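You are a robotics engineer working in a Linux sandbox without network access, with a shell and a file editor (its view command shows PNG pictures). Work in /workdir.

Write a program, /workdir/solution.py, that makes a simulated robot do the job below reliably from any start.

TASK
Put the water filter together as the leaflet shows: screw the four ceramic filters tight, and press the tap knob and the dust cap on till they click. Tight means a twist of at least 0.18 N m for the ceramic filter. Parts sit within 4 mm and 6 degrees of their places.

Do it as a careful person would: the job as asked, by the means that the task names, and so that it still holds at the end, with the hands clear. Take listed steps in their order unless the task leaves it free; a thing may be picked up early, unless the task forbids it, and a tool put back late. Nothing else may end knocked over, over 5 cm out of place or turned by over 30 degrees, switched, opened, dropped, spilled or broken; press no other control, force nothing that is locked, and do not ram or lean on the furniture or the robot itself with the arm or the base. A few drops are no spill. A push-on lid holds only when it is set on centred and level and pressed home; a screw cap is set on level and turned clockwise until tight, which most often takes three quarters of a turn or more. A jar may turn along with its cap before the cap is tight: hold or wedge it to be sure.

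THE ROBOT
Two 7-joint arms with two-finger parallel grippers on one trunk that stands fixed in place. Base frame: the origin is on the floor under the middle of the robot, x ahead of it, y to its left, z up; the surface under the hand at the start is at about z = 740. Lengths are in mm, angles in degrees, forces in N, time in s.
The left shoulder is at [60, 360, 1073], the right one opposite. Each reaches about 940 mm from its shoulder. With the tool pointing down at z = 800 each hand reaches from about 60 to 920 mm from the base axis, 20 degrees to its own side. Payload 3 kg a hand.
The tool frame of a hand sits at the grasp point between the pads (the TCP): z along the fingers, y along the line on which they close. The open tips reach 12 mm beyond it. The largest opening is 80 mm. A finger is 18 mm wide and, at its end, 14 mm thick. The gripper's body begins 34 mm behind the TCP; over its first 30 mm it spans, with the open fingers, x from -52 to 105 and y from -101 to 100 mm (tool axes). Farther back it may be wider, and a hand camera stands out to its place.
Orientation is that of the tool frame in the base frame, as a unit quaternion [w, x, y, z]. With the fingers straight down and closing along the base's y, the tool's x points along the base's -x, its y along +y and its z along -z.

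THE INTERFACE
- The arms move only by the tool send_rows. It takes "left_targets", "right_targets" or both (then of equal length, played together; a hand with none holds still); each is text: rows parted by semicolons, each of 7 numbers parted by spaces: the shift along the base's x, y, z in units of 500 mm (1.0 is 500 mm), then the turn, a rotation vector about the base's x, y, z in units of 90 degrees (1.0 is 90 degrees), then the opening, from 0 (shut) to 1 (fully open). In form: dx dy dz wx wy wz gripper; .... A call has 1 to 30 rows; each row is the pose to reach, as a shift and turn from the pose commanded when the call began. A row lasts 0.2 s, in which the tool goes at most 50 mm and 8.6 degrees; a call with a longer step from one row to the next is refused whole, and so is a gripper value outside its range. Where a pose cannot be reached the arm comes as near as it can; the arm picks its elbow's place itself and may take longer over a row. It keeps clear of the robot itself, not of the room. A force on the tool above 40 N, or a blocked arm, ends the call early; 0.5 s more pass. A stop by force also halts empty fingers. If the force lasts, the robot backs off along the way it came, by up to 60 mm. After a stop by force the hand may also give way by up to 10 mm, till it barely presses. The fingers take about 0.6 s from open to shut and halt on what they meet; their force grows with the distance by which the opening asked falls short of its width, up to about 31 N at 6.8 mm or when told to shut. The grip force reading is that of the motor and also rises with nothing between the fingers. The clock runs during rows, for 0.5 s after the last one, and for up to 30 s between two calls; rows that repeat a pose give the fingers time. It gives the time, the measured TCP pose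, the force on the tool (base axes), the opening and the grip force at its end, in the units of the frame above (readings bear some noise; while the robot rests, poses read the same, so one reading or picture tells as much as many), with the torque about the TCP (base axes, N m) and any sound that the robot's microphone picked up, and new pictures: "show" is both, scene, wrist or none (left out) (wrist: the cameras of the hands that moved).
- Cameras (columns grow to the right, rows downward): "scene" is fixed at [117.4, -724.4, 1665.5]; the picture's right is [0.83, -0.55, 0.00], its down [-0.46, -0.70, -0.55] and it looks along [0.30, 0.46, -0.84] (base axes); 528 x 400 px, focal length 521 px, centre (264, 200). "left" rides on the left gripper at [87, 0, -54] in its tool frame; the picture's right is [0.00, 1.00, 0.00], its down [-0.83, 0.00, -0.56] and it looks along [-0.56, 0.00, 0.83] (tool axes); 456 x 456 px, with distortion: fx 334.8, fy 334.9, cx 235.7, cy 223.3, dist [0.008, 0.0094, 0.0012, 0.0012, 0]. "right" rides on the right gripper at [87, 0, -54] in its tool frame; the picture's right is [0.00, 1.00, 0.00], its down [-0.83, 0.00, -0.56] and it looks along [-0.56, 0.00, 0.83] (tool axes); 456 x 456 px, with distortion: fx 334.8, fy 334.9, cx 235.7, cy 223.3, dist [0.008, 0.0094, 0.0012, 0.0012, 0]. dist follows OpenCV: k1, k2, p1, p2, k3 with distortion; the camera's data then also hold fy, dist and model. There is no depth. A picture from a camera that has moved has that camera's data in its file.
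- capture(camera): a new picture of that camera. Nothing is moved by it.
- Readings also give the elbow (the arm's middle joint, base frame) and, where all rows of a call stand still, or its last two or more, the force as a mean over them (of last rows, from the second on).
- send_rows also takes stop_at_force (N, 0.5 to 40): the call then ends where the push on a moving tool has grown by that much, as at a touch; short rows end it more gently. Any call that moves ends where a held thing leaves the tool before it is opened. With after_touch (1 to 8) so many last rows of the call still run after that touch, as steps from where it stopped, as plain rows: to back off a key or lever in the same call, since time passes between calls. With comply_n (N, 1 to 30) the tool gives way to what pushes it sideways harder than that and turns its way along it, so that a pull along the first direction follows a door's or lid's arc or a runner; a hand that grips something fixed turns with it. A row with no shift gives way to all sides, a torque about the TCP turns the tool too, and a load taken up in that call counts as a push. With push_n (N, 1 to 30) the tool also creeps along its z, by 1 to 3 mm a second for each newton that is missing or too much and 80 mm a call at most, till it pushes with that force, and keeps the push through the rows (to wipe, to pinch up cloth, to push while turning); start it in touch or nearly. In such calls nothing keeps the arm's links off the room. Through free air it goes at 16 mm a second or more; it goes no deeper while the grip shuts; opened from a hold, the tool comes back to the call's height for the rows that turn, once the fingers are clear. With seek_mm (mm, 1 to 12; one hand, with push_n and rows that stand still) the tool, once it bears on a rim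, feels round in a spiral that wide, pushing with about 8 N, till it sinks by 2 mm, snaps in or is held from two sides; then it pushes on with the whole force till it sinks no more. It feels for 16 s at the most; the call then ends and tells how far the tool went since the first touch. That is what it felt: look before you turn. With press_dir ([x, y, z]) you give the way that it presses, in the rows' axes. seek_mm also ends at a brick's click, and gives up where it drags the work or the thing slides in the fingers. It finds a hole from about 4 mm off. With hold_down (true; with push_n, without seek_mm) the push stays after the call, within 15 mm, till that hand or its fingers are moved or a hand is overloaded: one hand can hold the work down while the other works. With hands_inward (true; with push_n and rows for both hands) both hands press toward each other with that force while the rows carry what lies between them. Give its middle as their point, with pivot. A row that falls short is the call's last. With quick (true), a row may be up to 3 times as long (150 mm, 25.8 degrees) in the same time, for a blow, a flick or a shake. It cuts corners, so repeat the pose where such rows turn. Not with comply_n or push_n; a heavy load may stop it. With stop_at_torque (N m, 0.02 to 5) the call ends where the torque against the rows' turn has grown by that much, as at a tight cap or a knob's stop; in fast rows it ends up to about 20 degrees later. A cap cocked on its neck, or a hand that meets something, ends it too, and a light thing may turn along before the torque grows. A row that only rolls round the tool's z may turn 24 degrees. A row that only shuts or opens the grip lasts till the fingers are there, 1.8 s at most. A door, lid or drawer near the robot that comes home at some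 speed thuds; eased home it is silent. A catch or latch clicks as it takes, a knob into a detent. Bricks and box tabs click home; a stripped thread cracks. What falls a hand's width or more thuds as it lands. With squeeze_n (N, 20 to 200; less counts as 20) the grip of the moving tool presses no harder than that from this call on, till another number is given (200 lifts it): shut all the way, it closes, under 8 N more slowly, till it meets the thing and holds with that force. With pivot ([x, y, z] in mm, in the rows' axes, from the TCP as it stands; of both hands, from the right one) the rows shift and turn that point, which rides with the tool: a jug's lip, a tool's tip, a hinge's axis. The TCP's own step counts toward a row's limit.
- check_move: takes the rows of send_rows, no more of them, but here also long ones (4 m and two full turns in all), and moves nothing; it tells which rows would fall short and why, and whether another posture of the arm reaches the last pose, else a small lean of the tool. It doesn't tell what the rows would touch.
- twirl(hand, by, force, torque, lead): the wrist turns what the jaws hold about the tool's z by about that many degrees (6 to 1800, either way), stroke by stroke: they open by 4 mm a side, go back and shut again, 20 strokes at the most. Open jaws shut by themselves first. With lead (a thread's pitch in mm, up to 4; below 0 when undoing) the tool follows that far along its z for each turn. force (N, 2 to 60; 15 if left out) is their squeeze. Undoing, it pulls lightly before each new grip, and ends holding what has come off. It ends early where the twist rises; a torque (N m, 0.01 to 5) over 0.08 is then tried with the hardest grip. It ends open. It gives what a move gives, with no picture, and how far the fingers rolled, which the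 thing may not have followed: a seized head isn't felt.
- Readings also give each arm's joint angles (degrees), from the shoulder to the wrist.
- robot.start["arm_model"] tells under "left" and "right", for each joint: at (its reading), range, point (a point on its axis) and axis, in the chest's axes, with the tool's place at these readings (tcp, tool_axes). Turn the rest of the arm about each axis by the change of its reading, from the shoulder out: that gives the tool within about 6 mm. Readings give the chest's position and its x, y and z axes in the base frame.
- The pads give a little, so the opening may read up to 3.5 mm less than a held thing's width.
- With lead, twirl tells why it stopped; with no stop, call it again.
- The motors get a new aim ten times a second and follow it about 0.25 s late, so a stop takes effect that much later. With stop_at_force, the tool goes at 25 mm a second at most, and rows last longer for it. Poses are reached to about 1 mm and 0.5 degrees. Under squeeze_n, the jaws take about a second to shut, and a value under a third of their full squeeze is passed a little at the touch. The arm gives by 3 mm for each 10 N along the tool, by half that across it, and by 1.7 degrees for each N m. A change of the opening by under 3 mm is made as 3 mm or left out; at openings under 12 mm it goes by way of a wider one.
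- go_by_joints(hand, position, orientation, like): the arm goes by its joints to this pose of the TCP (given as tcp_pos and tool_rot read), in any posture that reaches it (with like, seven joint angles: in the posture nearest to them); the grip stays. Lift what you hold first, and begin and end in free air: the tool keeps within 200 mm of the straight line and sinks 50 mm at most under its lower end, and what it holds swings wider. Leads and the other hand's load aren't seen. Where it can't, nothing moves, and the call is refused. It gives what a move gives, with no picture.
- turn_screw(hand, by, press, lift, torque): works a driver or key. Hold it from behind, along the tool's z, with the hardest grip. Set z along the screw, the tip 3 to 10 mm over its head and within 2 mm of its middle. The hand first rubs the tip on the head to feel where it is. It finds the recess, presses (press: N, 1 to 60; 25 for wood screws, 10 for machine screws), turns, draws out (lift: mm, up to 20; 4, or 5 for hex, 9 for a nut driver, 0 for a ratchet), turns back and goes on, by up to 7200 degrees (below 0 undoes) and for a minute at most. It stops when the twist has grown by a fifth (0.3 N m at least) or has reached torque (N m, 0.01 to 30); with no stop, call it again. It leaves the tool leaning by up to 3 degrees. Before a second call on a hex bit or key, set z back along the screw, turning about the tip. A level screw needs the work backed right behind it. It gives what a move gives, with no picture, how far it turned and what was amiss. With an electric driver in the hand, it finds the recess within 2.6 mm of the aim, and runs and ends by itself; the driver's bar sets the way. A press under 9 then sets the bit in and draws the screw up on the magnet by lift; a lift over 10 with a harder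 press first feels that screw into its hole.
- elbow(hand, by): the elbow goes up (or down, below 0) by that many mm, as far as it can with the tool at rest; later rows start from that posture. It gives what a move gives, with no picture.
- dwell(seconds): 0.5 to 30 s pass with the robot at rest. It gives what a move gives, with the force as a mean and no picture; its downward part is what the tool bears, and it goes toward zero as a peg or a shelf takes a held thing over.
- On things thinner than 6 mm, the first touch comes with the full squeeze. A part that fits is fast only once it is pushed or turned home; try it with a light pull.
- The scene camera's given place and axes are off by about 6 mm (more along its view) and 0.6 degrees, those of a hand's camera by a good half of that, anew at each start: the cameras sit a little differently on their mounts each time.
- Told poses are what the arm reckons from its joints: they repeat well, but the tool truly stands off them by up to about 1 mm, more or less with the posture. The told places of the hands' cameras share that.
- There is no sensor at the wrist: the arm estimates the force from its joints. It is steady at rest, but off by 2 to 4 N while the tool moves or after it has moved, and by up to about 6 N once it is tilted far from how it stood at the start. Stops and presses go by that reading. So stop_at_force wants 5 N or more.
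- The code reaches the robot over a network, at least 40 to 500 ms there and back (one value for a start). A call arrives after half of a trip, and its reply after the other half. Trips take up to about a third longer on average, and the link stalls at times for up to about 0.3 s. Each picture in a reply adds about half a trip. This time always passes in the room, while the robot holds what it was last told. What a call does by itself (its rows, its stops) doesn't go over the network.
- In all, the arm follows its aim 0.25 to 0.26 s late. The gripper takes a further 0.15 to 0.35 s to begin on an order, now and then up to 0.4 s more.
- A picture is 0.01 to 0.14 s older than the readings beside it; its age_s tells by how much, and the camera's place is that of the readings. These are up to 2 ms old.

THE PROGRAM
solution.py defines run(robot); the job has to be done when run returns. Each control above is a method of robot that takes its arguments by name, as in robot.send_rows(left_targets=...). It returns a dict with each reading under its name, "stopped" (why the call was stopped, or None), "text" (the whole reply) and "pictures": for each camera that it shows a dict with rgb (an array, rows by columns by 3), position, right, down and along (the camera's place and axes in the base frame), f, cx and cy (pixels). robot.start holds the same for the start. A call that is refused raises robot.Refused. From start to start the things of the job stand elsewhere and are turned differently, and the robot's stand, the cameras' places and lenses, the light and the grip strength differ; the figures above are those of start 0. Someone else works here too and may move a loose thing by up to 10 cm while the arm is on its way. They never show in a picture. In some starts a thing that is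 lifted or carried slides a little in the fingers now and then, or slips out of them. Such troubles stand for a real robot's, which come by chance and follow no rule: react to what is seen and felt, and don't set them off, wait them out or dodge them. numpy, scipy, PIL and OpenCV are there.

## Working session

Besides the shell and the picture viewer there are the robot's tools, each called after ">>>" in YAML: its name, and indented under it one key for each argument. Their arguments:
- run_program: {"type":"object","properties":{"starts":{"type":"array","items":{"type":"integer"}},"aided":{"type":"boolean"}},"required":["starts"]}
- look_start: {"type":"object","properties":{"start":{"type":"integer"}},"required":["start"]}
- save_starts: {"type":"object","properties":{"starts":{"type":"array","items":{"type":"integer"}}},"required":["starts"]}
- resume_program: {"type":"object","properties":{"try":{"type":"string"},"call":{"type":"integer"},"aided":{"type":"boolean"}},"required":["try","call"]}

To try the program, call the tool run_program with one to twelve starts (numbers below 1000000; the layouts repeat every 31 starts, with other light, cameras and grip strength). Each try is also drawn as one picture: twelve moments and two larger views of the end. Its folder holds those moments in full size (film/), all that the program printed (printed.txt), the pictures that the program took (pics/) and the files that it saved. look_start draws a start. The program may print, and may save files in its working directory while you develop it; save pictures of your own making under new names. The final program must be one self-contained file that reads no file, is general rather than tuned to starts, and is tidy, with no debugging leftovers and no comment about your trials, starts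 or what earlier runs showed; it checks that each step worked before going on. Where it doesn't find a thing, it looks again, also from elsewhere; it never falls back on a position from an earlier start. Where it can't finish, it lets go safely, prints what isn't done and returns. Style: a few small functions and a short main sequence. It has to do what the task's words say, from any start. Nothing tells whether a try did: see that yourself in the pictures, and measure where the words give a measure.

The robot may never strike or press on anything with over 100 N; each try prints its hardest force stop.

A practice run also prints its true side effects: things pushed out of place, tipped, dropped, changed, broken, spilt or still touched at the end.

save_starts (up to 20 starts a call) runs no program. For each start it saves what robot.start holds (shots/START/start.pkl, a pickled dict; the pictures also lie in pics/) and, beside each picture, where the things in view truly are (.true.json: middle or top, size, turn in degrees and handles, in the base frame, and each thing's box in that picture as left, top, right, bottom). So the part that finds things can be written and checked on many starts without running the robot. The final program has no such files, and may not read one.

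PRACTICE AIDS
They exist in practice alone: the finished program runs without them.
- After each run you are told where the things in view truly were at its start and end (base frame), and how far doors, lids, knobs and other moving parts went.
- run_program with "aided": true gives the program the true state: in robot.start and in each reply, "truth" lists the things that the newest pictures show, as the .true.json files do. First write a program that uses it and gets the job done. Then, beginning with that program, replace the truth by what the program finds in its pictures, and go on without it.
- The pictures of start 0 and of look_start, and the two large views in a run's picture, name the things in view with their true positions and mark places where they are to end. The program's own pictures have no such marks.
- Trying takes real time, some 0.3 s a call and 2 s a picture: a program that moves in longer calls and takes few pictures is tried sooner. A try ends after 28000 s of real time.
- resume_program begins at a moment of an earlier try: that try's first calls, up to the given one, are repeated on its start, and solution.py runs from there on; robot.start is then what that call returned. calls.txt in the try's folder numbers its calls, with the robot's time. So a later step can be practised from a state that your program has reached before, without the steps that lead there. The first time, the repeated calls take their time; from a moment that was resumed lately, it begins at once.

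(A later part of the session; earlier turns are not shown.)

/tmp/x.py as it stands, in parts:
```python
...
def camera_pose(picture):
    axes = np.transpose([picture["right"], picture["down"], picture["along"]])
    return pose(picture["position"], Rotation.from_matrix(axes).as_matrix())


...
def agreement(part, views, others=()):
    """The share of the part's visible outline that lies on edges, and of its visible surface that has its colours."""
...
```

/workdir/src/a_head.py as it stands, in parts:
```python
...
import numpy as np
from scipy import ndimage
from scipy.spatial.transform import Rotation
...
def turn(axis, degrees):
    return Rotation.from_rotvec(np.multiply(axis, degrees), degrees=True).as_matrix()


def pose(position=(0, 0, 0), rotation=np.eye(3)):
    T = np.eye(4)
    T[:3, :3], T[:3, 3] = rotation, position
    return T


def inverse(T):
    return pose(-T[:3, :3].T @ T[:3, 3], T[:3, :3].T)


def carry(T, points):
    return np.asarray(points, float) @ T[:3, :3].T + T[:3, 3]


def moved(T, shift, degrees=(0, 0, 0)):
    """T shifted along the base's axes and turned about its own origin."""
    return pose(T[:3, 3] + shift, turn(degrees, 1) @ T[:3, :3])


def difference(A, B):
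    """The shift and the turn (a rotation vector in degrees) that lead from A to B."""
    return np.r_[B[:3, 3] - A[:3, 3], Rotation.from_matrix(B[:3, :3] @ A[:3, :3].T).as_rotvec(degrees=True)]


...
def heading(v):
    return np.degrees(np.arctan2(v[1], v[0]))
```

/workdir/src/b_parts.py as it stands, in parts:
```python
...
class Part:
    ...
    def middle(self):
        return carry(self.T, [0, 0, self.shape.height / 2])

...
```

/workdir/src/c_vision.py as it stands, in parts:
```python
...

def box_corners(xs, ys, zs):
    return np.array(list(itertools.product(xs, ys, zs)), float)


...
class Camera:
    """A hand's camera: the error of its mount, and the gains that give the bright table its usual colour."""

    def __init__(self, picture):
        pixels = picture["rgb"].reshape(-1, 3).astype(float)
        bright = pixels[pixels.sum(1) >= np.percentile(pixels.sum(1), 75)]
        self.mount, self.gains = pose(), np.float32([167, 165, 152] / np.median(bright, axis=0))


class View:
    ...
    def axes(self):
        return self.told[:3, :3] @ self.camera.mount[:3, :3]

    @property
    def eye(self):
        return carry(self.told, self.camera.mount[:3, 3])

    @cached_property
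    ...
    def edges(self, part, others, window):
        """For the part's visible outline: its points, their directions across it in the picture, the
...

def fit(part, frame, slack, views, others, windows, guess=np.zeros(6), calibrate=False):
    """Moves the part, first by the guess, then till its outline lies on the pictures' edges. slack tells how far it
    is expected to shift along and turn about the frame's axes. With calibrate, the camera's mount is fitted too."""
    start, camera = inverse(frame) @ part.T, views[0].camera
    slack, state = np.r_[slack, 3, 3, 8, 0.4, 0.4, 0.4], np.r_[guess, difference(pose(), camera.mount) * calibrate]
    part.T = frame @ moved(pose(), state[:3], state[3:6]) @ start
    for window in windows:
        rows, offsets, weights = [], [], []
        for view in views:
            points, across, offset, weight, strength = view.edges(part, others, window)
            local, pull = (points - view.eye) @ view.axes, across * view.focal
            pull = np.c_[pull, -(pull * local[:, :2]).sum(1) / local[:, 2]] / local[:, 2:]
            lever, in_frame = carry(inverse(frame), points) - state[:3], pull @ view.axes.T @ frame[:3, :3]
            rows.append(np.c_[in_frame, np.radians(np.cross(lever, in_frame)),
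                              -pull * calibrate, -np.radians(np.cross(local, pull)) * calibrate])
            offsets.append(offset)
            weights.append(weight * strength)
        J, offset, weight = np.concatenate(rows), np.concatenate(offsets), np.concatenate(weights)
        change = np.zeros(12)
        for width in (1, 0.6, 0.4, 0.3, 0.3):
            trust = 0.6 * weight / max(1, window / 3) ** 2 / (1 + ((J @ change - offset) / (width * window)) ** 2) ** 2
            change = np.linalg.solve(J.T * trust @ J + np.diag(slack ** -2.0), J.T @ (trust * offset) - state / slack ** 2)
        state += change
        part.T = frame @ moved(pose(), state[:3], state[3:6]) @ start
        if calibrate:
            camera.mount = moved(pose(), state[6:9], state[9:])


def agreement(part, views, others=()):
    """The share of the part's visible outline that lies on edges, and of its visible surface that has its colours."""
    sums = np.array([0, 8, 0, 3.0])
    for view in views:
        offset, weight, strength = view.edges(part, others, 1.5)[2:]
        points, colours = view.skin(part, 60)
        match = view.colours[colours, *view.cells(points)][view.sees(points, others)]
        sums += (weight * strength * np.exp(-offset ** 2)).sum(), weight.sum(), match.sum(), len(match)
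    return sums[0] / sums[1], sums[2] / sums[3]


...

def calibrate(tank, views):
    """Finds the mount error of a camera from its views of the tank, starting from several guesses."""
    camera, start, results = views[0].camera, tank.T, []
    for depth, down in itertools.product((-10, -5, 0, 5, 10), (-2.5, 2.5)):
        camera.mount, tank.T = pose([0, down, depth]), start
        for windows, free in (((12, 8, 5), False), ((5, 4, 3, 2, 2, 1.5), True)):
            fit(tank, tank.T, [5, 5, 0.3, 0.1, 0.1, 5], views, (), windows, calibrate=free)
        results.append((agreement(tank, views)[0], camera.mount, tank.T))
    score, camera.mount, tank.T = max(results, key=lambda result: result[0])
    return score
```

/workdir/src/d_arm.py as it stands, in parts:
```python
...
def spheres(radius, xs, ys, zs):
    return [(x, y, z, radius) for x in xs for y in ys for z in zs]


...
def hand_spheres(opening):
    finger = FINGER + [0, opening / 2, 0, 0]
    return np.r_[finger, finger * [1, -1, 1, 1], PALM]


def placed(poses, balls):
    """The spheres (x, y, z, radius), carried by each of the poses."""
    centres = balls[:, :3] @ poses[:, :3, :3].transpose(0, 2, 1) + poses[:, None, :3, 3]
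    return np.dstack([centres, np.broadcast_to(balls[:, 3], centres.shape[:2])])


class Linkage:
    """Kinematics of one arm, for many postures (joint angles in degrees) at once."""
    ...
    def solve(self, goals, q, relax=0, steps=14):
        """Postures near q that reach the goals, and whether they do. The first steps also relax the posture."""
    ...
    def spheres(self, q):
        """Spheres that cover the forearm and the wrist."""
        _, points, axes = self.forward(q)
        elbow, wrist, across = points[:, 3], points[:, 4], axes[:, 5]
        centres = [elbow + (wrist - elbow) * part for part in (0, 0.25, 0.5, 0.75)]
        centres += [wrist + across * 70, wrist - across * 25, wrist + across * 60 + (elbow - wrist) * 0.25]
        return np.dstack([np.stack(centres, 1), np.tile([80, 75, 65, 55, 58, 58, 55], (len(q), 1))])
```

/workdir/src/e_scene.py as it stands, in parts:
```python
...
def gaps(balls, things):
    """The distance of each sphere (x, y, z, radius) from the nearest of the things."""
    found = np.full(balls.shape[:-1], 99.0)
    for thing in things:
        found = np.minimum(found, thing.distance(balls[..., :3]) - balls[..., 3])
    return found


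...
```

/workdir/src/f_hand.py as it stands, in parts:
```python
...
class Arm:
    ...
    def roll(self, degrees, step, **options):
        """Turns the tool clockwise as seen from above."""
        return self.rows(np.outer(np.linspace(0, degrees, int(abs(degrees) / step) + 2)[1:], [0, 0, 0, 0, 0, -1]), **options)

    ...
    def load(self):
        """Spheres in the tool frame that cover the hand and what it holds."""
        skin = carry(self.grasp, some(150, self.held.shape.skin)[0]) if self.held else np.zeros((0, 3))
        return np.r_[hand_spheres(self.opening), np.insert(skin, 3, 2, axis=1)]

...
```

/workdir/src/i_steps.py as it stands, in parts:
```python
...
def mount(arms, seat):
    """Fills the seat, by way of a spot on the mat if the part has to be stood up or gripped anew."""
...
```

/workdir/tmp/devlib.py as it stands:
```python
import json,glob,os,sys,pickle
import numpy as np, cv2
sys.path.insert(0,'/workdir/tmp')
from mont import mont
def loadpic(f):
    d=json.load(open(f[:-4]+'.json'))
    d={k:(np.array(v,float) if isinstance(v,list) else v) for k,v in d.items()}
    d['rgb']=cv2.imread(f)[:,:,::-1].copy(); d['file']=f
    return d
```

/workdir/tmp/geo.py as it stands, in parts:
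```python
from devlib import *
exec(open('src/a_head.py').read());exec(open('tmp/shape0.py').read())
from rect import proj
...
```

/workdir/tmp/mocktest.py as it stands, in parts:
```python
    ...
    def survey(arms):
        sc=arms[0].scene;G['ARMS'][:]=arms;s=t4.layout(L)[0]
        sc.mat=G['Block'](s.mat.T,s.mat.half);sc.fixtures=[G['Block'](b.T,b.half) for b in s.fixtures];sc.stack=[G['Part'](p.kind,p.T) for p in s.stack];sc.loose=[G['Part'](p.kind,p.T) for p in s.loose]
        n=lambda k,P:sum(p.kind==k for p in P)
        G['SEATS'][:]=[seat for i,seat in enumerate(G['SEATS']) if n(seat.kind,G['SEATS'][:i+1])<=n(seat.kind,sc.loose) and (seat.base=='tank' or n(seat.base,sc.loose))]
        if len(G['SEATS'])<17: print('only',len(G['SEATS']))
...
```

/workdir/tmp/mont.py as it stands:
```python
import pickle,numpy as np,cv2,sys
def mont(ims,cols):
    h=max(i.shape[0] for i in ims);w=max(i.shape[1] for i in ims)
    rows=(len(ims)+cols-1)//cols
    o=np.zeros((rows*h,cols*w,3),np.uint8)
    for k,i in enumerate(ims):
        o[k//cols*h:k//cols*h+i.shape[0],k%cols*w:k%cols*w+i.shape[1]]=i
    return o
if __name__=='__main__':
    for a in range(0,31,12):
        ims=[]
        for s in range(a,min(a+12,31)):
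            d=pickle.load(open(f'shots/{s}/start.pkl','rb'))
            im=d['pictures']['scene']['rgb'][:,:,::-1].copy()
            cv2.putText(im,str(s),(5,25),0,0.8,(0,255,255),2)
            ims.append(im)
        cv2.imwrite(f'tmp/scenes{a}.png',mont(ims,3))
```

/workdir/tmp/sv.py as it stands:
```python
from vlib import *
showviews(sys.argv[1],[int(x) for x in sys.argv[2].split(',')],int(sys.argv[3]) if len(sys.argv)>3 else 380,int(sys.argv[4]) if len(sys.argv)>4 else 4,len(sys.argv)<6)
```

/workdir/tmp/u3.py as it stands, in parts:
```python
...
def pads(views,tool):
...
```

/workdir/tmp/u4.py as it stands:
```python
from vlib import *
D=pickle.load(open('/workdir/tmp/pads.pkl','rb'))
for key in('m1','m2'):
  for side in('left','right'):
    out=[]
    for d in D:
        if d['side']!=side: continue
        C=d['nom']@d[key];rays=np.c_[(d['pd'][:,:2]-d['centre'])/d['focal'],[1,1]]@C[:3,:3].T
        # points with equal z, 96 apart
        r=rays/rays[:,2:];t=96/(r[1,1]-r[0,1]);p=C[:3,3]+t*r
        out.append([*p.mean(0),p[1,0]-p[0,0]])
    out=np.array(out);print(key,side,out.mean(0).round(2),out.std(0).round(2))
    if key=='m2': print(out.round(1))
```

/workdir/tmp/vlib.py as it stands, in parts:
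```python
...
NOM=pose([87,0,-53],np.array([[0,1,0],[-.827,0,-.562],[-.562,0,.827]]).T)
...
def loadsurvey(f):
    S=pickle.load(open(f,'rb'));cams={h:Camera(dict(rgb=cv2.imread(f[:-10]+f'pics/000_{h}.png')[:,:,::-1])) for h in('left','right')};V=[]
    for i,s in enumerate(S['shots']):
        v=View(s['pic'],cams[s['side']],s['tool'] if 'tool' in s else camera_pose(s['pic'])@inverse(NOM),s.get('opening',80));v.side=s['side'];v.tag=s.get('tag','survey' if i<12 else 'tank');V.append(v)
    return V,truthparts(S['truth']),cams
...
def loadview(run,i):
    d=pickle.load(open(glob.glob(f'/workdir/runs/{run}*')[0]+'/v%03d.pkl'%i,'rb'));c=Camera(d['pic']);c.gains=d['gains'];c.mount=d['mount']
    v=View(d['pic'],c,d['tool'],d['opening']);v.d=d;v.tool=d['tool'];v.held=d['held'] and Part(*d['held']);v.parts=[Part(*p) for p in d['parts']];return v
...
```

```bash
cd /workdir; export OMP_NUM_THREADS=1 OPENBLAS_NUM_THREADS=1; cat > tmp/u5.py <<'E'
from vlib import *
for f in ('/workdir/runs/009_start61/survey.pkl','/workdir/runs/009_start34/survey.pkl'):
    S=pickle.load(open(f,'rb'))
    for s in S['shots']:
        if s['side']=='left':
            n=inverse(s['tool'])@camera_pose(s['pic']);print(difference(NOM,n).round(2),(s['tool'][:3,:3]@(n[:3,3]-NOM[:3,3])).round(2),heading(-s['tool'][:3,0]).round())
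    print()
for i in range(0,40,2):
    v=loadview('016',i);n=inverse(v.tool)@v.told;print(v.d['side'],difference(NOM,n).round(2),(v.tool[:3,:3]@(n[:3,3]-NOM[:3,3])).round(2),heading(-v.tool[:3,0]).round(),v.d['pic'].get('age_s'))
E
python3 tmp/u5.py
```

```text
[-0.66  1.22 -1.    0.29 -0.01  0.1 ] [0.95 1.21 0.74] -0.0
[-1.42  0.93 -0.83  0.01 -0.03  0.01] [1.64 0.92 0.17] -0.0
[-1.13  0.06 -0.27  0.07  0.12  0.  ] [1.02 0.55 0.15] 25.0
[-0.63 -0.15 -0.69  0.05  0.07 -0.05] [ 0.88 -0.15  0.3 ] -0.0
[-0.59  0.16 -0.78  0.03  0.06 -0.07] [ 0.67 -0.13  0.71] -25.0
[-1.27  0.46 -0.53 -0.   -0.02 -0.03] [ 1.37  0.46 -0.04] -0.0
[ 0.53  0.14 -0.18 -0.02 -0.11 -0.12] [0.33 0.38 0.27] -115.0
[-0.66  0.57 -0.33  0.09 -0.05 -0.03] [0.84 0.11 0.39] -35.0
[-1.11  0.02 -0.5  -0.02  0.04  0.09] [0.82 0.85 0.3 ] 45.0
[-0.52  0.44 -0.69  0.09  0.01 -0.1 ] [ 0.76 -0.    0.6 ] -35.0

[ 0.08 -0.44 -0.57  0.02 -0.03 -0.05] [ 0.1  -0.44  0.56] -0.0
[ 0.44  0.22 -0.01 -0.07 -0.08  0.02] [-0.4   0.22  0.18] -0.0
[ 0.66  0.31 -0.51 -0.04 -0.05  0.07] [-0.67  0.02  0.57] 25.0
[ 0.34  0.03 -0.16 -0.   -0.01  0.03] [-0.22  0.03  0.3 ] 0.0
[ 0.31 -0.65 -0.69 -0.11  0.03  0.1 ] [-0.49 -0.48  0.72] -25.0
[ 0.08 -0.14 -0.26  0.01 -0.05 -0.01] [ 0.04 -0.14  0.27] -0.0
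[-0.87 -0.94 -0.57  0.   -0.01 -0.06] [-1.26 -0.47  0.41] -115.0
[ 0.21 -0.31 -0.6  -0.02 -0.03  0.08] [-0.4  -0.1   0.57] -35.0
[ 0.34  0.87 -0.35 -0.02 -0.13  0.12] [-0.81  0.42  0.4 ] 45.0
[ 0.3  -0.17  0.21 -0.04  0.05  0.06] [-0.4   0.07 -0.04] -35.0

left [ 0.36  0.24 -1.05 -0.04 -0.06  0.05] [-0.82 -0.04  0.79] 20.0 0.048
left [ 0.7   0.51 -0.8   0.04 -0.13  0.1 ] [-1.11  0.1   0.41] 22.0 0.032
left [-0.76 -0.61 -1.46 -0.02  0.03  0.04] [-1.74 -0.28  0.03] -149.0 0.037
right [-1.44  0.33  0.47 -0.11  0.07  0.02] [ 1.35 -0.07 -0.76] -17.0 0.02
right [-1.02 -0.48  1.02 -0.01 -0.11 -0.01] [ 0.9  -0.09 -1.22] 27.0 0.046
right [-1.36 -0.21  0.93 -0.01  0.01  0.06] [ 1.08  0.33 -1.22] 28.0 0.029
left [ 0.19 -0.75 -0.49 -0.02 -0.09  0.11] [-0.71 -0.3   0.49] -53.0 0.052
left [ 0.24 -0.71 -0.7  -0.06  0.01  0.11] [-0.71 -0.23  0.7 ] -53.0 0.029
left [ 0.2  -0.42 -0.76 -0.12 -0.05  0.08] [-0.45 -0.18  0.75] -38.0 0.029
left [ 0.33 -0.47 -0.65 -0.07  0.03  0.04] [-0.49 -0.23  0.68] -35.0 0.027
left [-0.04  0.8  -0.36  0.08 -0.08  0.01] [-0.72  0.35  0.35] 70.0 0.03
left [-0.2  -0.86 -0.69 -0.06  0.01  0.05] [-0.71 -0.52  0.7 ] -67.0 0.052
left [-0.39 -0.66 -0.61 -0.01  0.07  0.08] [-0.45 -0.64  0.6 ] -66.0 0.025
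left [-0.18 -0.81 -0.65 -0.02 -0.04  0.03] [-0.67 -0.51  0.64] -65.0 0.041
left [ 0.64 -0.23 -0.34  0.08 -0.06  0.06] [-0.61  0.29  0.34] -45.0 0.048
left [ 0.27 -0.93 -0.73 -0.06  0.06 -0.  ] [-0.9  -0.37  0.73] -51.0 0.022
left [ 0.11 -0.85 -0.37 -0.02 -0.04  0.02] [-0.73 -0.46  0.37] -51.0 0.052
left [ 0.47 -0.34 -0.67 -0.05 -0.12  0.15] [-0.57  0.09  0.67] -45.0 0.025
left [ 0.15 -0.74 -0.23 -0.03  0.04  0.04] [-0.63 -0.41  0.23] -45.0 0.033
right [-0.86  0.4   0.96  0.04 -0.1   0.1 ] [ 0.93  0.19 -0.96] -14.0 0.036
```

```bash
cd /workdir; export OMP_NUM_THREADS=1 OPENBLAS_NUM_THREADS=1; sed -i "s/C=d\['nom'\]@d\[key\]/C=NOM@d[key]/" tmp/u4.py; python3 tmp/u4.py; cat > tmp/u6.py <<'E'
from vlib import *
A={'left':[],'right':[]}
for i in range(31):
    s=pickle.load(open(f'/workdir/shots/{i}/start.pkl','rb'))
    for side in A:
        tool=pose(s[side+'_tcp_pos'],Rotation.from_quat(np.roll(s[side+'_tool_rot'],-1)).as_matrix())
        L=Linkage(s,side)
        A[side].append(np.r_[difference(NOM,inverse(tool)@camera_pose(s['pictures'][side])),difference(NOM,inverse(L.tool)@camera_pose(s['pictures'][side]))[:3],s['pictures'][side]['f'],s['pictures'][side]['cx'],s['pictures'][side]['cy']])
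for side in A: print(side,np.mean(A[side],0).round(2),np.std(A[side],0).round(2))
E
python3 tmp/u6.py
```

```text
m1 left [-4.73  0.27  6.52 -0.08] [0.25 0.23 0.58 0.25]
m1 right [-4.76 -0.08  6.47  0.11] [0.32 0.18 0.27 0.51]
m2 left [-4.9   0.22  6.32 -0.21] [0.21 0.21 0.25 0.14]
[[-5.2  0.6  6.  -0.1]
 [-4.9  0.4  6.1 -0.2]
 [-5.2  0.   6.4 -0.2]
 [-4.7 -0.   6.  -0.4]
 [-4.6  0.2  6.7 -0. ]
 [-4.7  0.1  6.4 -0.3]
 [-5.   0.3  6.6 -0.2]]
m2 right [-4.84 -0.06  6.1  -0.  ] [0.27 0.14 0.32 0.11]
[[-5.3 -0.2  6.2  0.1]
 [-4.4  0.1  6.   0.1]
 [-4.9  0.1  6.7  0.1]
 [-4.7  0.   5.6 -0.2]
 [-4.9 -0.   6.2  0.1]
 [-4.9 -0.1  6.  -0.1]
 [-4.6 -0.3  6.  -0.1]]
left [-2.800e-01 -6.000e-02 -5.500e-01  1.000e-02  0.000e+00 -0.000e+00
 -2.800e-01 -8.000e-02 -5.300e-01  3.348e+02  2.357e+02  2.233e+02] [0.6  0.53 0.33 0.06 0.06 0.06 0.59 0.52 0.27 0.   0.   0.  ]
right [-4.900e-01  4.000e-02  7.300e-01  0.000e+00 -1.000e-02 -2.000e-02
 -4.600e-01  7.000e-02  7.400e-01  3.348e+02  2.357e+02  2.233e+02] [0.48 0.4  0.29 0.05 0.06 0.05 0.44 0.39 0.25 0.   0.   0.  ]
```

```bash
cd /workdir; export OMP_NUM_THREADS=1 OPENBLAS_NUM_THREADS=1; cat > tmp/u7.py <<'E'
from vlib import *
for c in (340,398,490):
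    d=pickle.load(open(f'/workdir/runs/016_start34/state_{c}.pkl','rb'))
    print(c,[(k,*T[:3,3].round().astype(int).tolist(),round(heading(T[:,0]))) for k,T in d['stack']]);print('   ',[(k,*Part(k,T).middle.round().astype(int).tolist()) for k,T in d['loose']])
for i in (62,71,79,80,93):
    v=loadview('016',i);pl=[p for p in v.parts if p.kind=='plate'][0]
    print(i,agreement(pl,[v],[p for p in v.parts if p is not pl]+[v.held]*bool(v.held)),[(t['name'][-8:],t['centre'],t['yaw'],t['tilt']) for t in v.d['truth'] if t['centre'][2]>810 or 'washer' in t['name']])
E
python3 tmp/u7.py; python3 tmp/sv.py 016 71,78,79,80,81,125 456 3
```

```text
340 [('tank', 589, 19, 756, 180), ('knob', 497, 19, 816, 30), ('beige', 589, -12, 803, 45), ('black', 589, 48, 803, -30), ('plate', 589, 18, 881, 0), ('washer', 617, 47, 891, 60), ('washer', 561, 47, 891, 105), ('washer', 561, -10, 891, 15)]
    [('lid', 419, 302, 762), ('clear', 665, 423, 798), ('filter', 610, -300, 768), ('filter', 513, -263, 768), ('filter', 454, -247, 768), ('filter', 492, -342, 768), ('cap', 408, -82, 759), ('cup', 363, 141, 763), ('plug', 458, 589, 757), ('washer', 583, 209, 753)]
398 [('tank', 590, 16, 785, -178), ('knob', 518, 13, 831, 32), ('beige', 591, -7, 821, 47), ('black', 589, 39, 821, -27), ('plate', 590, 16, 881, 2), ('washer', 611, 39, 889, 62), ('washer', 567, 37, 889, 108), ('washer', 569, -7, 889, 17)]
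    [('lid', 418, 303, 762), ('clear', 661, 423, 797), ('filter', 611, -301, 768), ('filter', 514, -264, 768), ('filter', 454, -248, 768), ('filter', 492, -344, 768), ('cap', 407, -83, 760), ('cup', 359, 141, 762), ('plug', 457, 590, 758), ('washer', 608, 214, 753)]
490 [('tank', 590, 16, 785, -178), ('knob', 518, 13, 831, 32), ('beige', 591, -7, 821, 47), ('black', 589, 39, 821, -27), ('plate', 590, 16, 881, 2), ('washer', 611, 39, 889, 62), ('washer', 567, 37, 889, 108), ('washer', 569, -7, 889, 17)]
    [('lid', 418, 303, 762), ('clear', 661, 423, 798), ('filter', 611, -301, 768), ('filter', 514, -264, 768), ('filter', 455, -248, 768), ('filter', 493, -343, 768), ('cap', 408, -83, 760), ('cup', 359, 141, 761), ('plug', 457, 590, 758), ('washer', 579, 251, 753)]
62 (np.float64(0.4136514786566646), np.float64(0.8067434210526315)) [('ter tank', [572.0, 19.0, 819.0], -89.0, 0), ('artridge', [588.0, 52.0, 839.0], 130.0, 0), ('artridge', [589.0, -13.0, 839.0], -8.0, 0), ('er plate', [589.0, 18.0, 902.0], -90.0, 0), ('r washer', [618.0, -12.0, 923.0], 76.0, 0), ('r washer', [559.0, -12.0, 897.0], 148.0, 0), ('r washer', [619.0, 47.0, 897.0], 98.0, 0), ('r washer', [560.0, 48.0, 897.0], -14.0, 0), ('tap knob', [491.0, 18.0, 832.0], -149.0, 0)]
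71 (np.float64(0.18675477875044383), np.float64(0.8166360294117647)) [('ter tank', [572.0, 19.0, 819.0], -89.0, 0), ('artridge', [588.0, 52.0, 839.0], 130.0, 0), ('artridge', [589.0, -13.0, 839.0], -8.0, 0), ('er plate', [589.0, 18.0, 902.0], -90.0, 0), ('r washer', [617.0, -9.0, 921.0], 46.0, 0), ('r washer', [559.0, -12.0, 897.0], 148.0, 0), ('r washer', [619.0, 47.0, 897.0], 98.0, 0), ('r washer', [560.0, 48.0, 897.0], -14.0, 0), ('tap knob', [491.0, 18.0, 832.0], -149.0, 0)]
79 (np.float64(0.2389496726379136), np.float64(0.889375)) [('ter tank', [572.0, 19.0, 819.0], -89.0, 0), ('artridge', [588.0, 52.0, 839.0], 130.0, 0), ('artridge', [589.0, -13.0, 839.0], -8.0, 0), ('er plate', [589.0, 18.0, 902.0], -90.0, 0), ('r washer', [618.0, -8.0, 951.0], 1.0, 1), ('r washer', [559.0, -12.0, 897.0], 148.0, 0), ('r washer', [619.0, 47.0, 897.0], 98.0, 0), ('r washer', [560.0, 48.0, 897.0], -14.0, 0), ('tap knob', [491.0, 18.0, 832.0], -149.0, 0)]
80 (np.float64(0.0537099480304254), np.float64(0.7091346153846154)) [('ter tank', [572.0, 19.0, 819.0], -89.0, 0), ('artridge', [588.0, 52.0, 839.0], 130.0, 0), ('artridge', [589.0, -13.0, 839.0], -8.0, 0), ('er plate', [589.0, 18.0, 902.0], -91.0, 0), ('r washer', [611.0, -3.0, 917.0], 4.0, 6), ('r washer', [559.0, -12.0, 897.0], 148.0, 0), ('r washer', [619.0, 47.0, 897.0], 98.0, 0), ('r washer', [560.0, 48.0, 897.0], -14.0, 0), ('tap knob', [491.0, 18.0, 832.0], -149.0, 0)]
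93 (np.float64(0.11130149939734137), np.float64(0.6946331521739131)) [('ter tank', [572.0, 19.0, 819.0], -89.0, 0), ('artridge', [588.0, 52.0, 839.0], 130.0, 0), ('artridge', [589.0, -13.0, 839.0], -8.0, 0), ('er plate', [589.0, 18.0, 902.0], -91.0, 0), ('r washer', [610.0, 214.0, 753.0], 141.0, 0), ('r washer', [559.0, -12.0, 897.0], 148.0, 0), ('r washer', [619.0, 47.0, 897.0], 98.0, 0), ('r washer', [560.0, 48.0, 897.0], -14.0, 0), ('tap knob', [491.0, 18.0, 832.0], -149.0, 0)]
```

View /workdir/tmp/a.png

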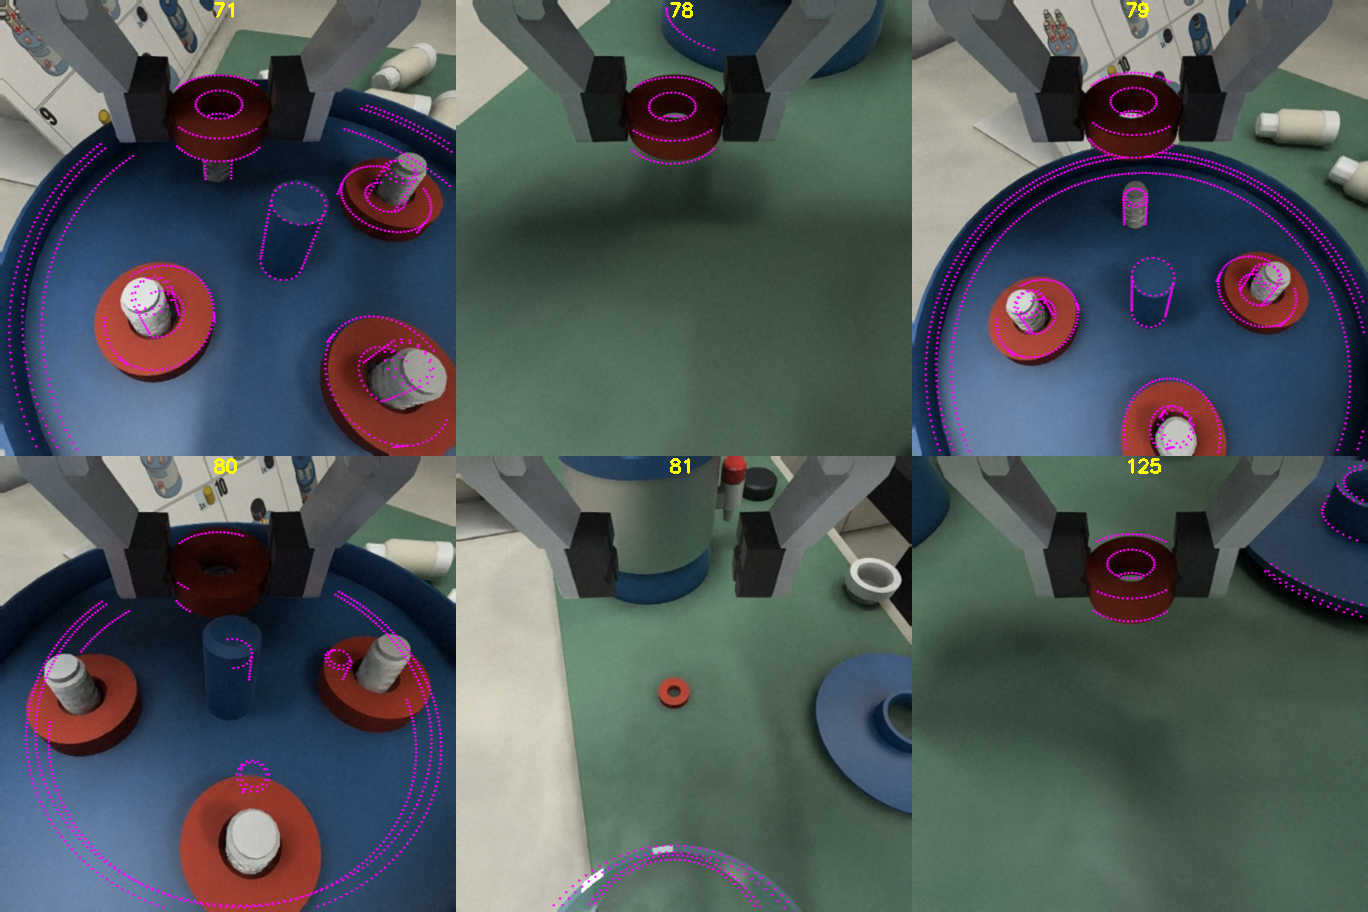

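```bash
cd /workdir; sed -n 18,32p runs/016_start34/calls.txt | cut -c1-330; cat runs/016_start34/printed.txt | cut -c1-200 | head -30; grep -rn "snap" runs/*/log.txt | cut -c1-260 | head
```

```text
18 35.2 s send_rows
19 35.3 s capture
20 36.5 s send_rows
21 37.3 s send_rows
22 41.0 s send_rows
23 43.0 s send_rows
24 43.7 s send_rows
25 46.2 s send_rows
26 48.9 s send_rows
27 51.3 s send_rows
28 53.7 s send_rows
29 56.8 s go_by_joints
30 58.6 s go_by_joints
31 60.4 s go_by_joints
32 62.9 s send_rows
Trouble: the black does not go into its seat
Trouble: the plate is not where it was
Trouble: the plate is not where it was
Trouble: the plate is not where it was
Trouble: the washer slipped
Trouble: no grip brings the washer to its seat
Trouble: the washer is not in the hand as it should be
Trouble: the washer slipped
Trouble: no grip brings the washer to its seat
Not done: the knob is not fast; too much trouble with one step; not mounted: washer, filter, filter, filter, filter, clear, lid, cup, plug, cap
runs/010_start34/log.txt:40:  70   call 77 send_rows {'stop_at_force': 30} | None ['heard: snap'] [-3.3, -3.5, 19.2] [489.3  19.6 841.6]
runs/010_start34/log.txt:59:heard: snap
runs/011_start34/log.txt:40:  74   call 77 send_rows {'stop_at_force': 30} |  ['heard: snap'] [-0.7, -1.8, 23.4] [489.7  20.  841.4]
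```

```bash
cd /workdir; export OMP_NUM_THREADS=1 OPENBLAS_NUM_THREADS=1; cat > tmp/u8.py <<'E'
from vlib import *
for i in (1,2,3,4):
    v=loadview('016',i);t=[t for t in v.d['truth'] if 'knob' in t['name']]
    print(i,v.tool[:3,3].round(1),v.tool[:3,2].round(2),[(x['centre'],x['tilt'],x['foot_top_z'],carry(inverse(v.tool),x['centre']).round(1)) for x in t], v.held and carry(inverse(v.tool),v.held.middle).round(1))
T=v.tool.copy();T[:3,3]=[486.4,16.5,846.6];tank=v.parts[0]
b=placed(T[None],hand_spheres(24.9))[0];g=gaps(b,[tank]);i=np.argsort(g)[:6];print(g[i],hand_spheres(24.9)[i],b[i].round())
s=pickle.load(open('/workdir/shots/3/start.pkl','rb'));L=Linkage(s,'left');q,ok=L.solve(T[None],v.d['q'][None]);print(q.round(),L.spheres(q).round(),gaps(L.spheres(q),v.parts).round())
E
python3 tmp/u8.py; sed -n 30,45p runs/011_start34/log.txt | cut -c1-200; ls runs/016_start34/film | head -20
```

```text
1 [ 628.5 -176.3  794.7] [ 0.4   0.16 -0.9 ] [([653.0, -167.0, 762.0], 90, [749.0, 775.0], array([-9.6, -0.5, 40.8]))] None
2 [ 640.2 -172.2  813.8] [ 0.41  0.17 -0.9 ] [([653.0, -167.0, 807.0], 90, [794.0, 820.0], array([-9.4, -0.1, 12.2]))] [-9.9 -0.  11.8]
3 [485.1  16.2 886.8] [ 0.78  0.45 -0.44] [([491.0, 20.0, 872.0], 1, [855.0, 889.0], array([-10.3,  -0.3,  12.8]))] [-8.5  0.1 11.9]
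4 [486.2  18.  870.6] [ 0.76  0.43 -0.48] [([492.0, 21.0, 856.0], 2, [838.0, 874.0], array([-9.7,  0.1, 12.8]))] [-10.3  -0.5  14.4]
[2.38516481 2.83095189 4.81024968 5.60232527 5.94427191 6.43398113] [[ -6.   -15.45   9.     3.  ]
 [ -6.    15.45   9.     3.  ]
 [ -6.   -19.45   9.     3.  ]
 [ -6.    19.45   9.     3.  ]
 [ -6.   -15.45   3.     3.  ]
 [ -6.    15.45   3.     3.  ]] [[483.  32. 837.   3.]
 [498.   5. 837.   3.]
 [481.  36. 837.   3.]
 [500.   2. 837.   3.]
 [479.  30. 840.   3.]
 [494.   3. 840.   3.]]
[[ 43.  28.  11. 125. -85.  66. -30.]] [[[ 2.090e+02  1.990e+02  1.315e+03  8.000e+01]
  [ 2.410e+02  1.460e+02  1.240e+03  7.500e+01]
  [ 2.730e+02  9.200e+01  1.164e+03  6.500e+01]
  [ 3.060e+02  3.800e+01  1.088e+03  5.500e+01]
  [ 3.830e+02 -5.900e+01  1.044e+03  5.800e+01]
  [ 3.220e+02  0.000e+00  1.002e+03  5.800e+01]
  [ 3.440e+02  1.000e+00  1.115e+03  5.500e+01]]] [[99. 99. 99. 99. 99. 99. 99.]]
  72 gripped 24.9 25.6
  72   view 22 call 66
  72 grasp knob 0.54 [-0.4 -0.  -0.1 -0.  -0.  -0. ] opening 24.9
  73   view 23 call 72
  74 grasp knob 0.52 [-1.4  0.3 -0.3 -0.  -0.  -0. ] opening 24.9
  74 anchor tank 0.56 [ 0.9 -0.9 -0.   0.   0.  -0.4]
  74   view 24 call 74
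  74 grasp knob 0.53 [-0.1 -0.  -0.2  0.  -0.   0. ] opening 24.9
  74 anchor tank 0.49 [-0.3 -0.3 -0.  -0.  -0.  -0.1]
  74 down [ 0.3  0.3  0.3 -0.1 -0.2  0. ] [0.5, 1.1, 6.5]
  74   call 77 send_rows {'stop_at_force': 30} |  ['heard: snap'] [-0.7, -1.8, 23.4] [489.7  20.  841.4]
  74 down [ 0.5  0.5 -1.2  0.1 -0.8  0.1] [-0.7, -1.8, 23.4]
  74   view 25 call 80
  74   view 26 call 82
  75 verify knob 0.72 [ 0.7 -0.1  0. ] 0.0 [492.6  19.8 828.9] ([492.0, 20.0, 831.0], 0, -165.0)
  75 plan beige 3.91 2.89 right 0.0 [  3. -12. -23. 161.  -9.  31.  -9.]
00_0s.png
01_35s.png
02_81s.png
03_116s.png
04_161s.png
05_259s.png
06_360s.png
07_554s.png
08_648s.png
09_761s.png
10_939s.png
11_1070s.png
```

```bash
cd /workdir; cp -r src tmp/src_016; python3 - <<'E'
import re
def sub(f,a,b):
    s=open(f).read();assert s.count(a)==1,(f,a,s.count(a));open(f,'w').write(s.replace(a,b))
sub('src/a_head.py','''def inverse(T):
    return pose(-T[:3, :3].T @ T[:3, 3], T[:3, :3].T)


''','')
sub('src/a_head.py','from scipy import ndimage','from numpy.linalg import inv as inverse\nfrom scipy import ndimage')
f='src/c_vision.py'
sub(f,'''def box_corners(''','''# In the frame of a hand's camera as it should sit: the TCP, and the point midway between the two pads.
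TCP, PADS = np.array([0, 42.2, 92.7]), np.array([0, 39.1, 92.2])
PAD_SPACING = 88


def box_corners(''')
sub(f,'''    """A hand's camera: the error of its mount, and the gains that give the bright table its usual colour."""
''','''    """A hand's camera: where it sees the pads, how it is tilted on its mount, and the gains that give
    the bright table its usual colour."""
''')
sub(f,'''        self.mount, self.gains = pose(), np.float32([167, 165, 152] / np.median(bright, axis=0))
''','''        self.pads, self.tilt, self.gains = PADS, np.zeros(3), np.float32([167, 165, 152] / np.median(bright, axis=0))

    def find_pads(self, views):
        """Finds the black pads of the wide open fingers, which all the views show in the same place."""
        brightness = np.percentile([view.image.mean(2) for view in views], 75, axis=0)
        slopes = (np.dstack(np.indices(brightness.shape)[::-1]) - views[0].centre) / views[0].focal
        found = []
        for x, y, z in PADS + np.outer([-0.5, 0.5], PAD_SPACING * X):
            near = np.linalg.norm(slopes - (x / z, y / z), axis=2) < 0.22
            labels = ndimage.label(near & (brightness < 1.8 * np.percentile(brightness[near], 12)))[0]
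            found.append(slopes[ndimage.binary_fill_holes(labels == np.bincount(labels[labels > 0]).argmax())].mean(0))
        self.pads = np.r_[np.mean(found, axis=0), 1] * PAD_SPACING / np.linalg.norm(found[1] - found[0])
''')
sub(f,'''        return self.told[:3, :3] @ self.camera.mount[:3, :3]
''','''        return self.told[:3, :3] @ turn(self.camera.tilt, 1)
''')
sub(f,'''        return carry(self.told, self.camera.mount[:3, 3])
''','''        return carry(self.told, PADS) - self.axes @ self.camera.pads
''')
s=open(f).read()
a=s.index('def fit(');b=s.index('def agreement(')
s=s[:a]+'''def fit(part, frame, slack, views, others, windows, guess=np.zeros(6), calibrate=False):
    """Moves the part, first by the guess, then till its outline lies on the pictures' edges. slack tells how far it
    is expected to shift along and turn about the frame's axes. With calibrate, the camera's tilt is fitted too.
    The part may look a little stouter or slimmer than its shape."""
    start, camera = inverse(frame) @ part.T, views[0].camera
    slack, state = np.r_[slack, 0.4, 0.4, 0.4, 0.01], np.r_[guess, camera.tilt * calibrate, 0]
    part.T = frame @ moved(pose(), state[:3], state[3:6]) @ start
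    for window in windows:
        rows, offsets, weights = [], [], []
        for view in views:
            points, across, offset, weight, strength = view.edges(part, others, window)
            local, pull = (points - view.eye) @ view.axes, across * view.focal
            pull = np.c_[pull, -(pull * local[:, :2]).sum(1) / local[:, 2]] / local[:, 2:]
            lever, in_frame = carry(inverse(frame), points) - state[:3], pull @ view.axes.T @ frame[:3, :3]
            stouter = (carry(inverse(part.T), points) * (pull @ view.axes.T @ part.T[:3, :3]))[:, :2].sum(1)
            rows.append(np.c_[in_frame, np.radians(np.c_[np.cross(lever, in_frame), np.cross(pull, local - camera.pads) * calibrate]), stouter])
            offsets.append(offset)
            weights.append(weight * strength)
        J, offset, weight = np.concatenate(rows), np.concatenate(offsets), np.concatenate(weights)
        change = np.zeros(10)
        for width in (1, 0.6, 0.4, 0.3, 0.3):
            trust = 0.6 * weight / max(1, window / 3) ** 2 / (1 + ((J @ change - offset) / (width * window)) ** 2) ** 2
            change = np.linalg.solve(J.T * trust @ J + np.diag(slack ** -2.0), J.T @ (trust * offset) - state / slack ** 2)
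        state[:9] += change[:9]
        part.T = frame @ moved(pose(), state[:3], state[3:6]) @ start
        if calibrate:
            camera.tilt = state[6:9].copy()


'''+s[b:]
s=s[:s.index('\n\ndef calibrate(')]
open(f,'w').write(s)
E
sed -n 1,12p tmp/devlib.py; grep -n "mount\b" tmp/*.py | grep -v "^tmp/u\|^tmp/ba" | cut -c1-140 | head -20
```

```text
import json,glob,os,sys,pickle
import numpy as np, cv2
sys.path.insert(0,'/workdir/tmp')
from mont import mont
def loadpic(f):
    d=json.load(open(f[:-4]+'.json'))
    d={k:(np.array(v,float) if isinstance(v,list) else v) for k,v in d.items()}
    d['rgb']=cv2.imread(f)[:,:,::-1].copy(); d['file']=f
    return d
tmp/dev_head.py:10:        arms={a.side:dict(mount=a.camera.mount,gains=a.camera.gains,asked=a.asked,held=a.held and (a.held.kind,a.held.T),
tmp/dev_head.py:15:        e=d['arms'][a.side];a.camera.mount,a.camera.gains,a.asked,a.grasp=e['mount'],e['gains'],e['asked'],e['grasp'];a.h
tmp/dev_head.py:22:        pickle.dump(dict(side=self.side,pic=p,tool=self.tool,q=self.q,opening=self.opening,gains=self.camera.gains,mount=
tmp/dev_head2.py:12:        arms={a.side:dict(mount=a.camera.mount,gains=a.camera.gains,asked=a.asked,held=a.held and (a.held.kind,a.held.T)
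tmp/dev_head2.py:17:        e=d['arms'][a.side];a.camera.mount,a.camera.gains,a.asked,a.grasp=e['mount'],e['gains'],e['asked'],e['grasp'];a.
tmp/dev_head2.py:24:        pickle.dump(dict(side=self.side,pic=p,tool=self.tool,q=self.q,opening=self.opening,gains=self.camera.gains,mount
tmp/dev_main.py:3:_survey,_mount,_run=survey,mount,run
tmp/dev_main.py:13:def mount(arms,seat):
tmp/dev_main.py:14:    checkpoint(arms[0].robot,seat[:3]);_mount(arms,seat)
tmp/mkstate.py:6:  arms={w.d['side']:dict(mount=w.d['mount'],gains=w.d['gains'],asked=40,held=None,grasp=None) for w in(v,l)})
tmp/t2.py:13:        s=calibrate(tank,[v for v in V if v.side==side and v.tag=='tank']);print(side,difference(pose(),cams[side].mount).round
tmp/t2.py:22:    pickle.dump((sc.mat.__dict__,[b.__dict__ for b in sc.leaflet],[(p.kind,p.T) for p in sc.stack+sc.loose],{h:c.mount for h,c 
tmp/vlib.py:32:    d=pickle.load(open(glob.glob(f'/workdir/runs/{run}*')[0]+'/v%03d.pkl'%i,'rb'));c=Camera(d['pic']);c.gains=d['gains'];c.mo
```

```bash
cd /workdir; export OMP_NUM_THREADS=1 OPENBLAS_NUM_THREADS=1; cat > tmp/u9.py <<'E'
from vlib import *
D=pickle.load(open('/workdir/tmp/pads.pkl','rb'))
for f in sorted({d['f'] for d in D}):
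    V,P,cams=loadsurvey(f)
    for d in [d for d in D if d['f']==f]:
        side=d['side'];c=cams[side];vs=[v for v in V if v.side==side];tank=[p for p in P if p.kind=='tank'][0];tank=Part('tank',moved(tank.T,[3,-2,0],[0,0,3]))
        c.find_pads([v for v in vs if v.tag!='tank'])
        close=[v for v in vs if v.tag=='tank']
        for windows,free in (((12,8,5),False),((8,5,4,3,2,2,1.5),True)):
            fit(tank,tank.T,[5,5,0.3,0.1,0.1,5],close,(),windows,calibrate=free)
        R=turn(c.tilt,1);m=pose(PADS-R@c.pads,R)
        print(f[-22:-11],side,difference(pose(),m).round(2),'vs BA',difference(d['m2'],m).round(2),round(agreement(tank,close)[0],2))
E
python3 tmp/u9.py
```

```text
009_start31 left [-4.04 -1.04  1.11 -0.22  0.55 -0.05] vs BA [-0.29 -0.51 -0.1  -0.11  0.06 -0.16] 0.66
009_start31 right [ 1.84 -1.5  -4.29 -0.21  0.16 -0.27] vs BA [-0.13 -0.49  0.04 -0.07  0.02 -0.2 ] 0.68
009_start33 left [-1.42 -1.21  7.01 -0.09  0.24 -0.03] vs BA [-0.45  0.06 -0.63  0.03  0.1  -0.19] 0.66
009_start33 right [0.3  0.34 8.2  0.03 0.09 0.12] vs BA [-0.01  0.2  -0.41  0.02  0.    0.08] 0.71
009_start34 left [-0.37  2.29  1.02 -0.46  0.19  0.02] vs BA [ 0.26 -0.4  -0.44  0.   -0.08 -0.03] 0.61
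009_start34 right [-0.93  1.77 -4.62  0.14  0.02 -0.05] vs BA [ 0.24 -0.24 -0.08 -0.13 -0.06  0.22] 0.71
009_start35 left [-0.86 -0.6   3.95  0.04 -0.16 -0.04] vs BA [ 0.21 -0.03 -0.14 -0.03 -0.05 -0.01] 0.72
009_start35 right [-0.15 -0.25  5.85 -0.22 -0.17 -0.14] vs BA [ 0.04 -0.31  0.02 -0.02 -0.01  0.1 ] 0.7
009_start37 left [-0.52  1.61  5.57  0.27  0.1  -0.06] vs BA [-0.38  0.33 -0.77  0.03  0.09 -0.11] 0.67
009_start37 right [-0.25  1.83 -6.43 -0.37  0.05 -0.21] vs BA [ 0.11 -0.25  0.25 -0.01 -0.04  0.04] 0.71
009_start40 left [-1.51 -2.14  3.48 -0.18  0.08 -0.03] vs BA [ 0.25  0.71 -0.56  0.18 -0.06 -0.  ] 0.68
009_start40 right [-1.05 -1.17 -0.56  0.02 -0.11  0.07] vs BA [ 0.35 -0.16  0.16 -0.02 -0.09 -0.01] 0.74
009_start61 left [-0.41  0.86 -0.94 -0.11  0.26 -0.01] vs BA [-0.3   0.13 -0.46  0.06  0.07 -0.1 ] 0.63
009_start61 right [ 3.03  1.26  2.35 -0.27  0.14  0.03] vs BA [-0.27  0.16 -0.08  0.16  0.06 -0.3 ] 0.56
```

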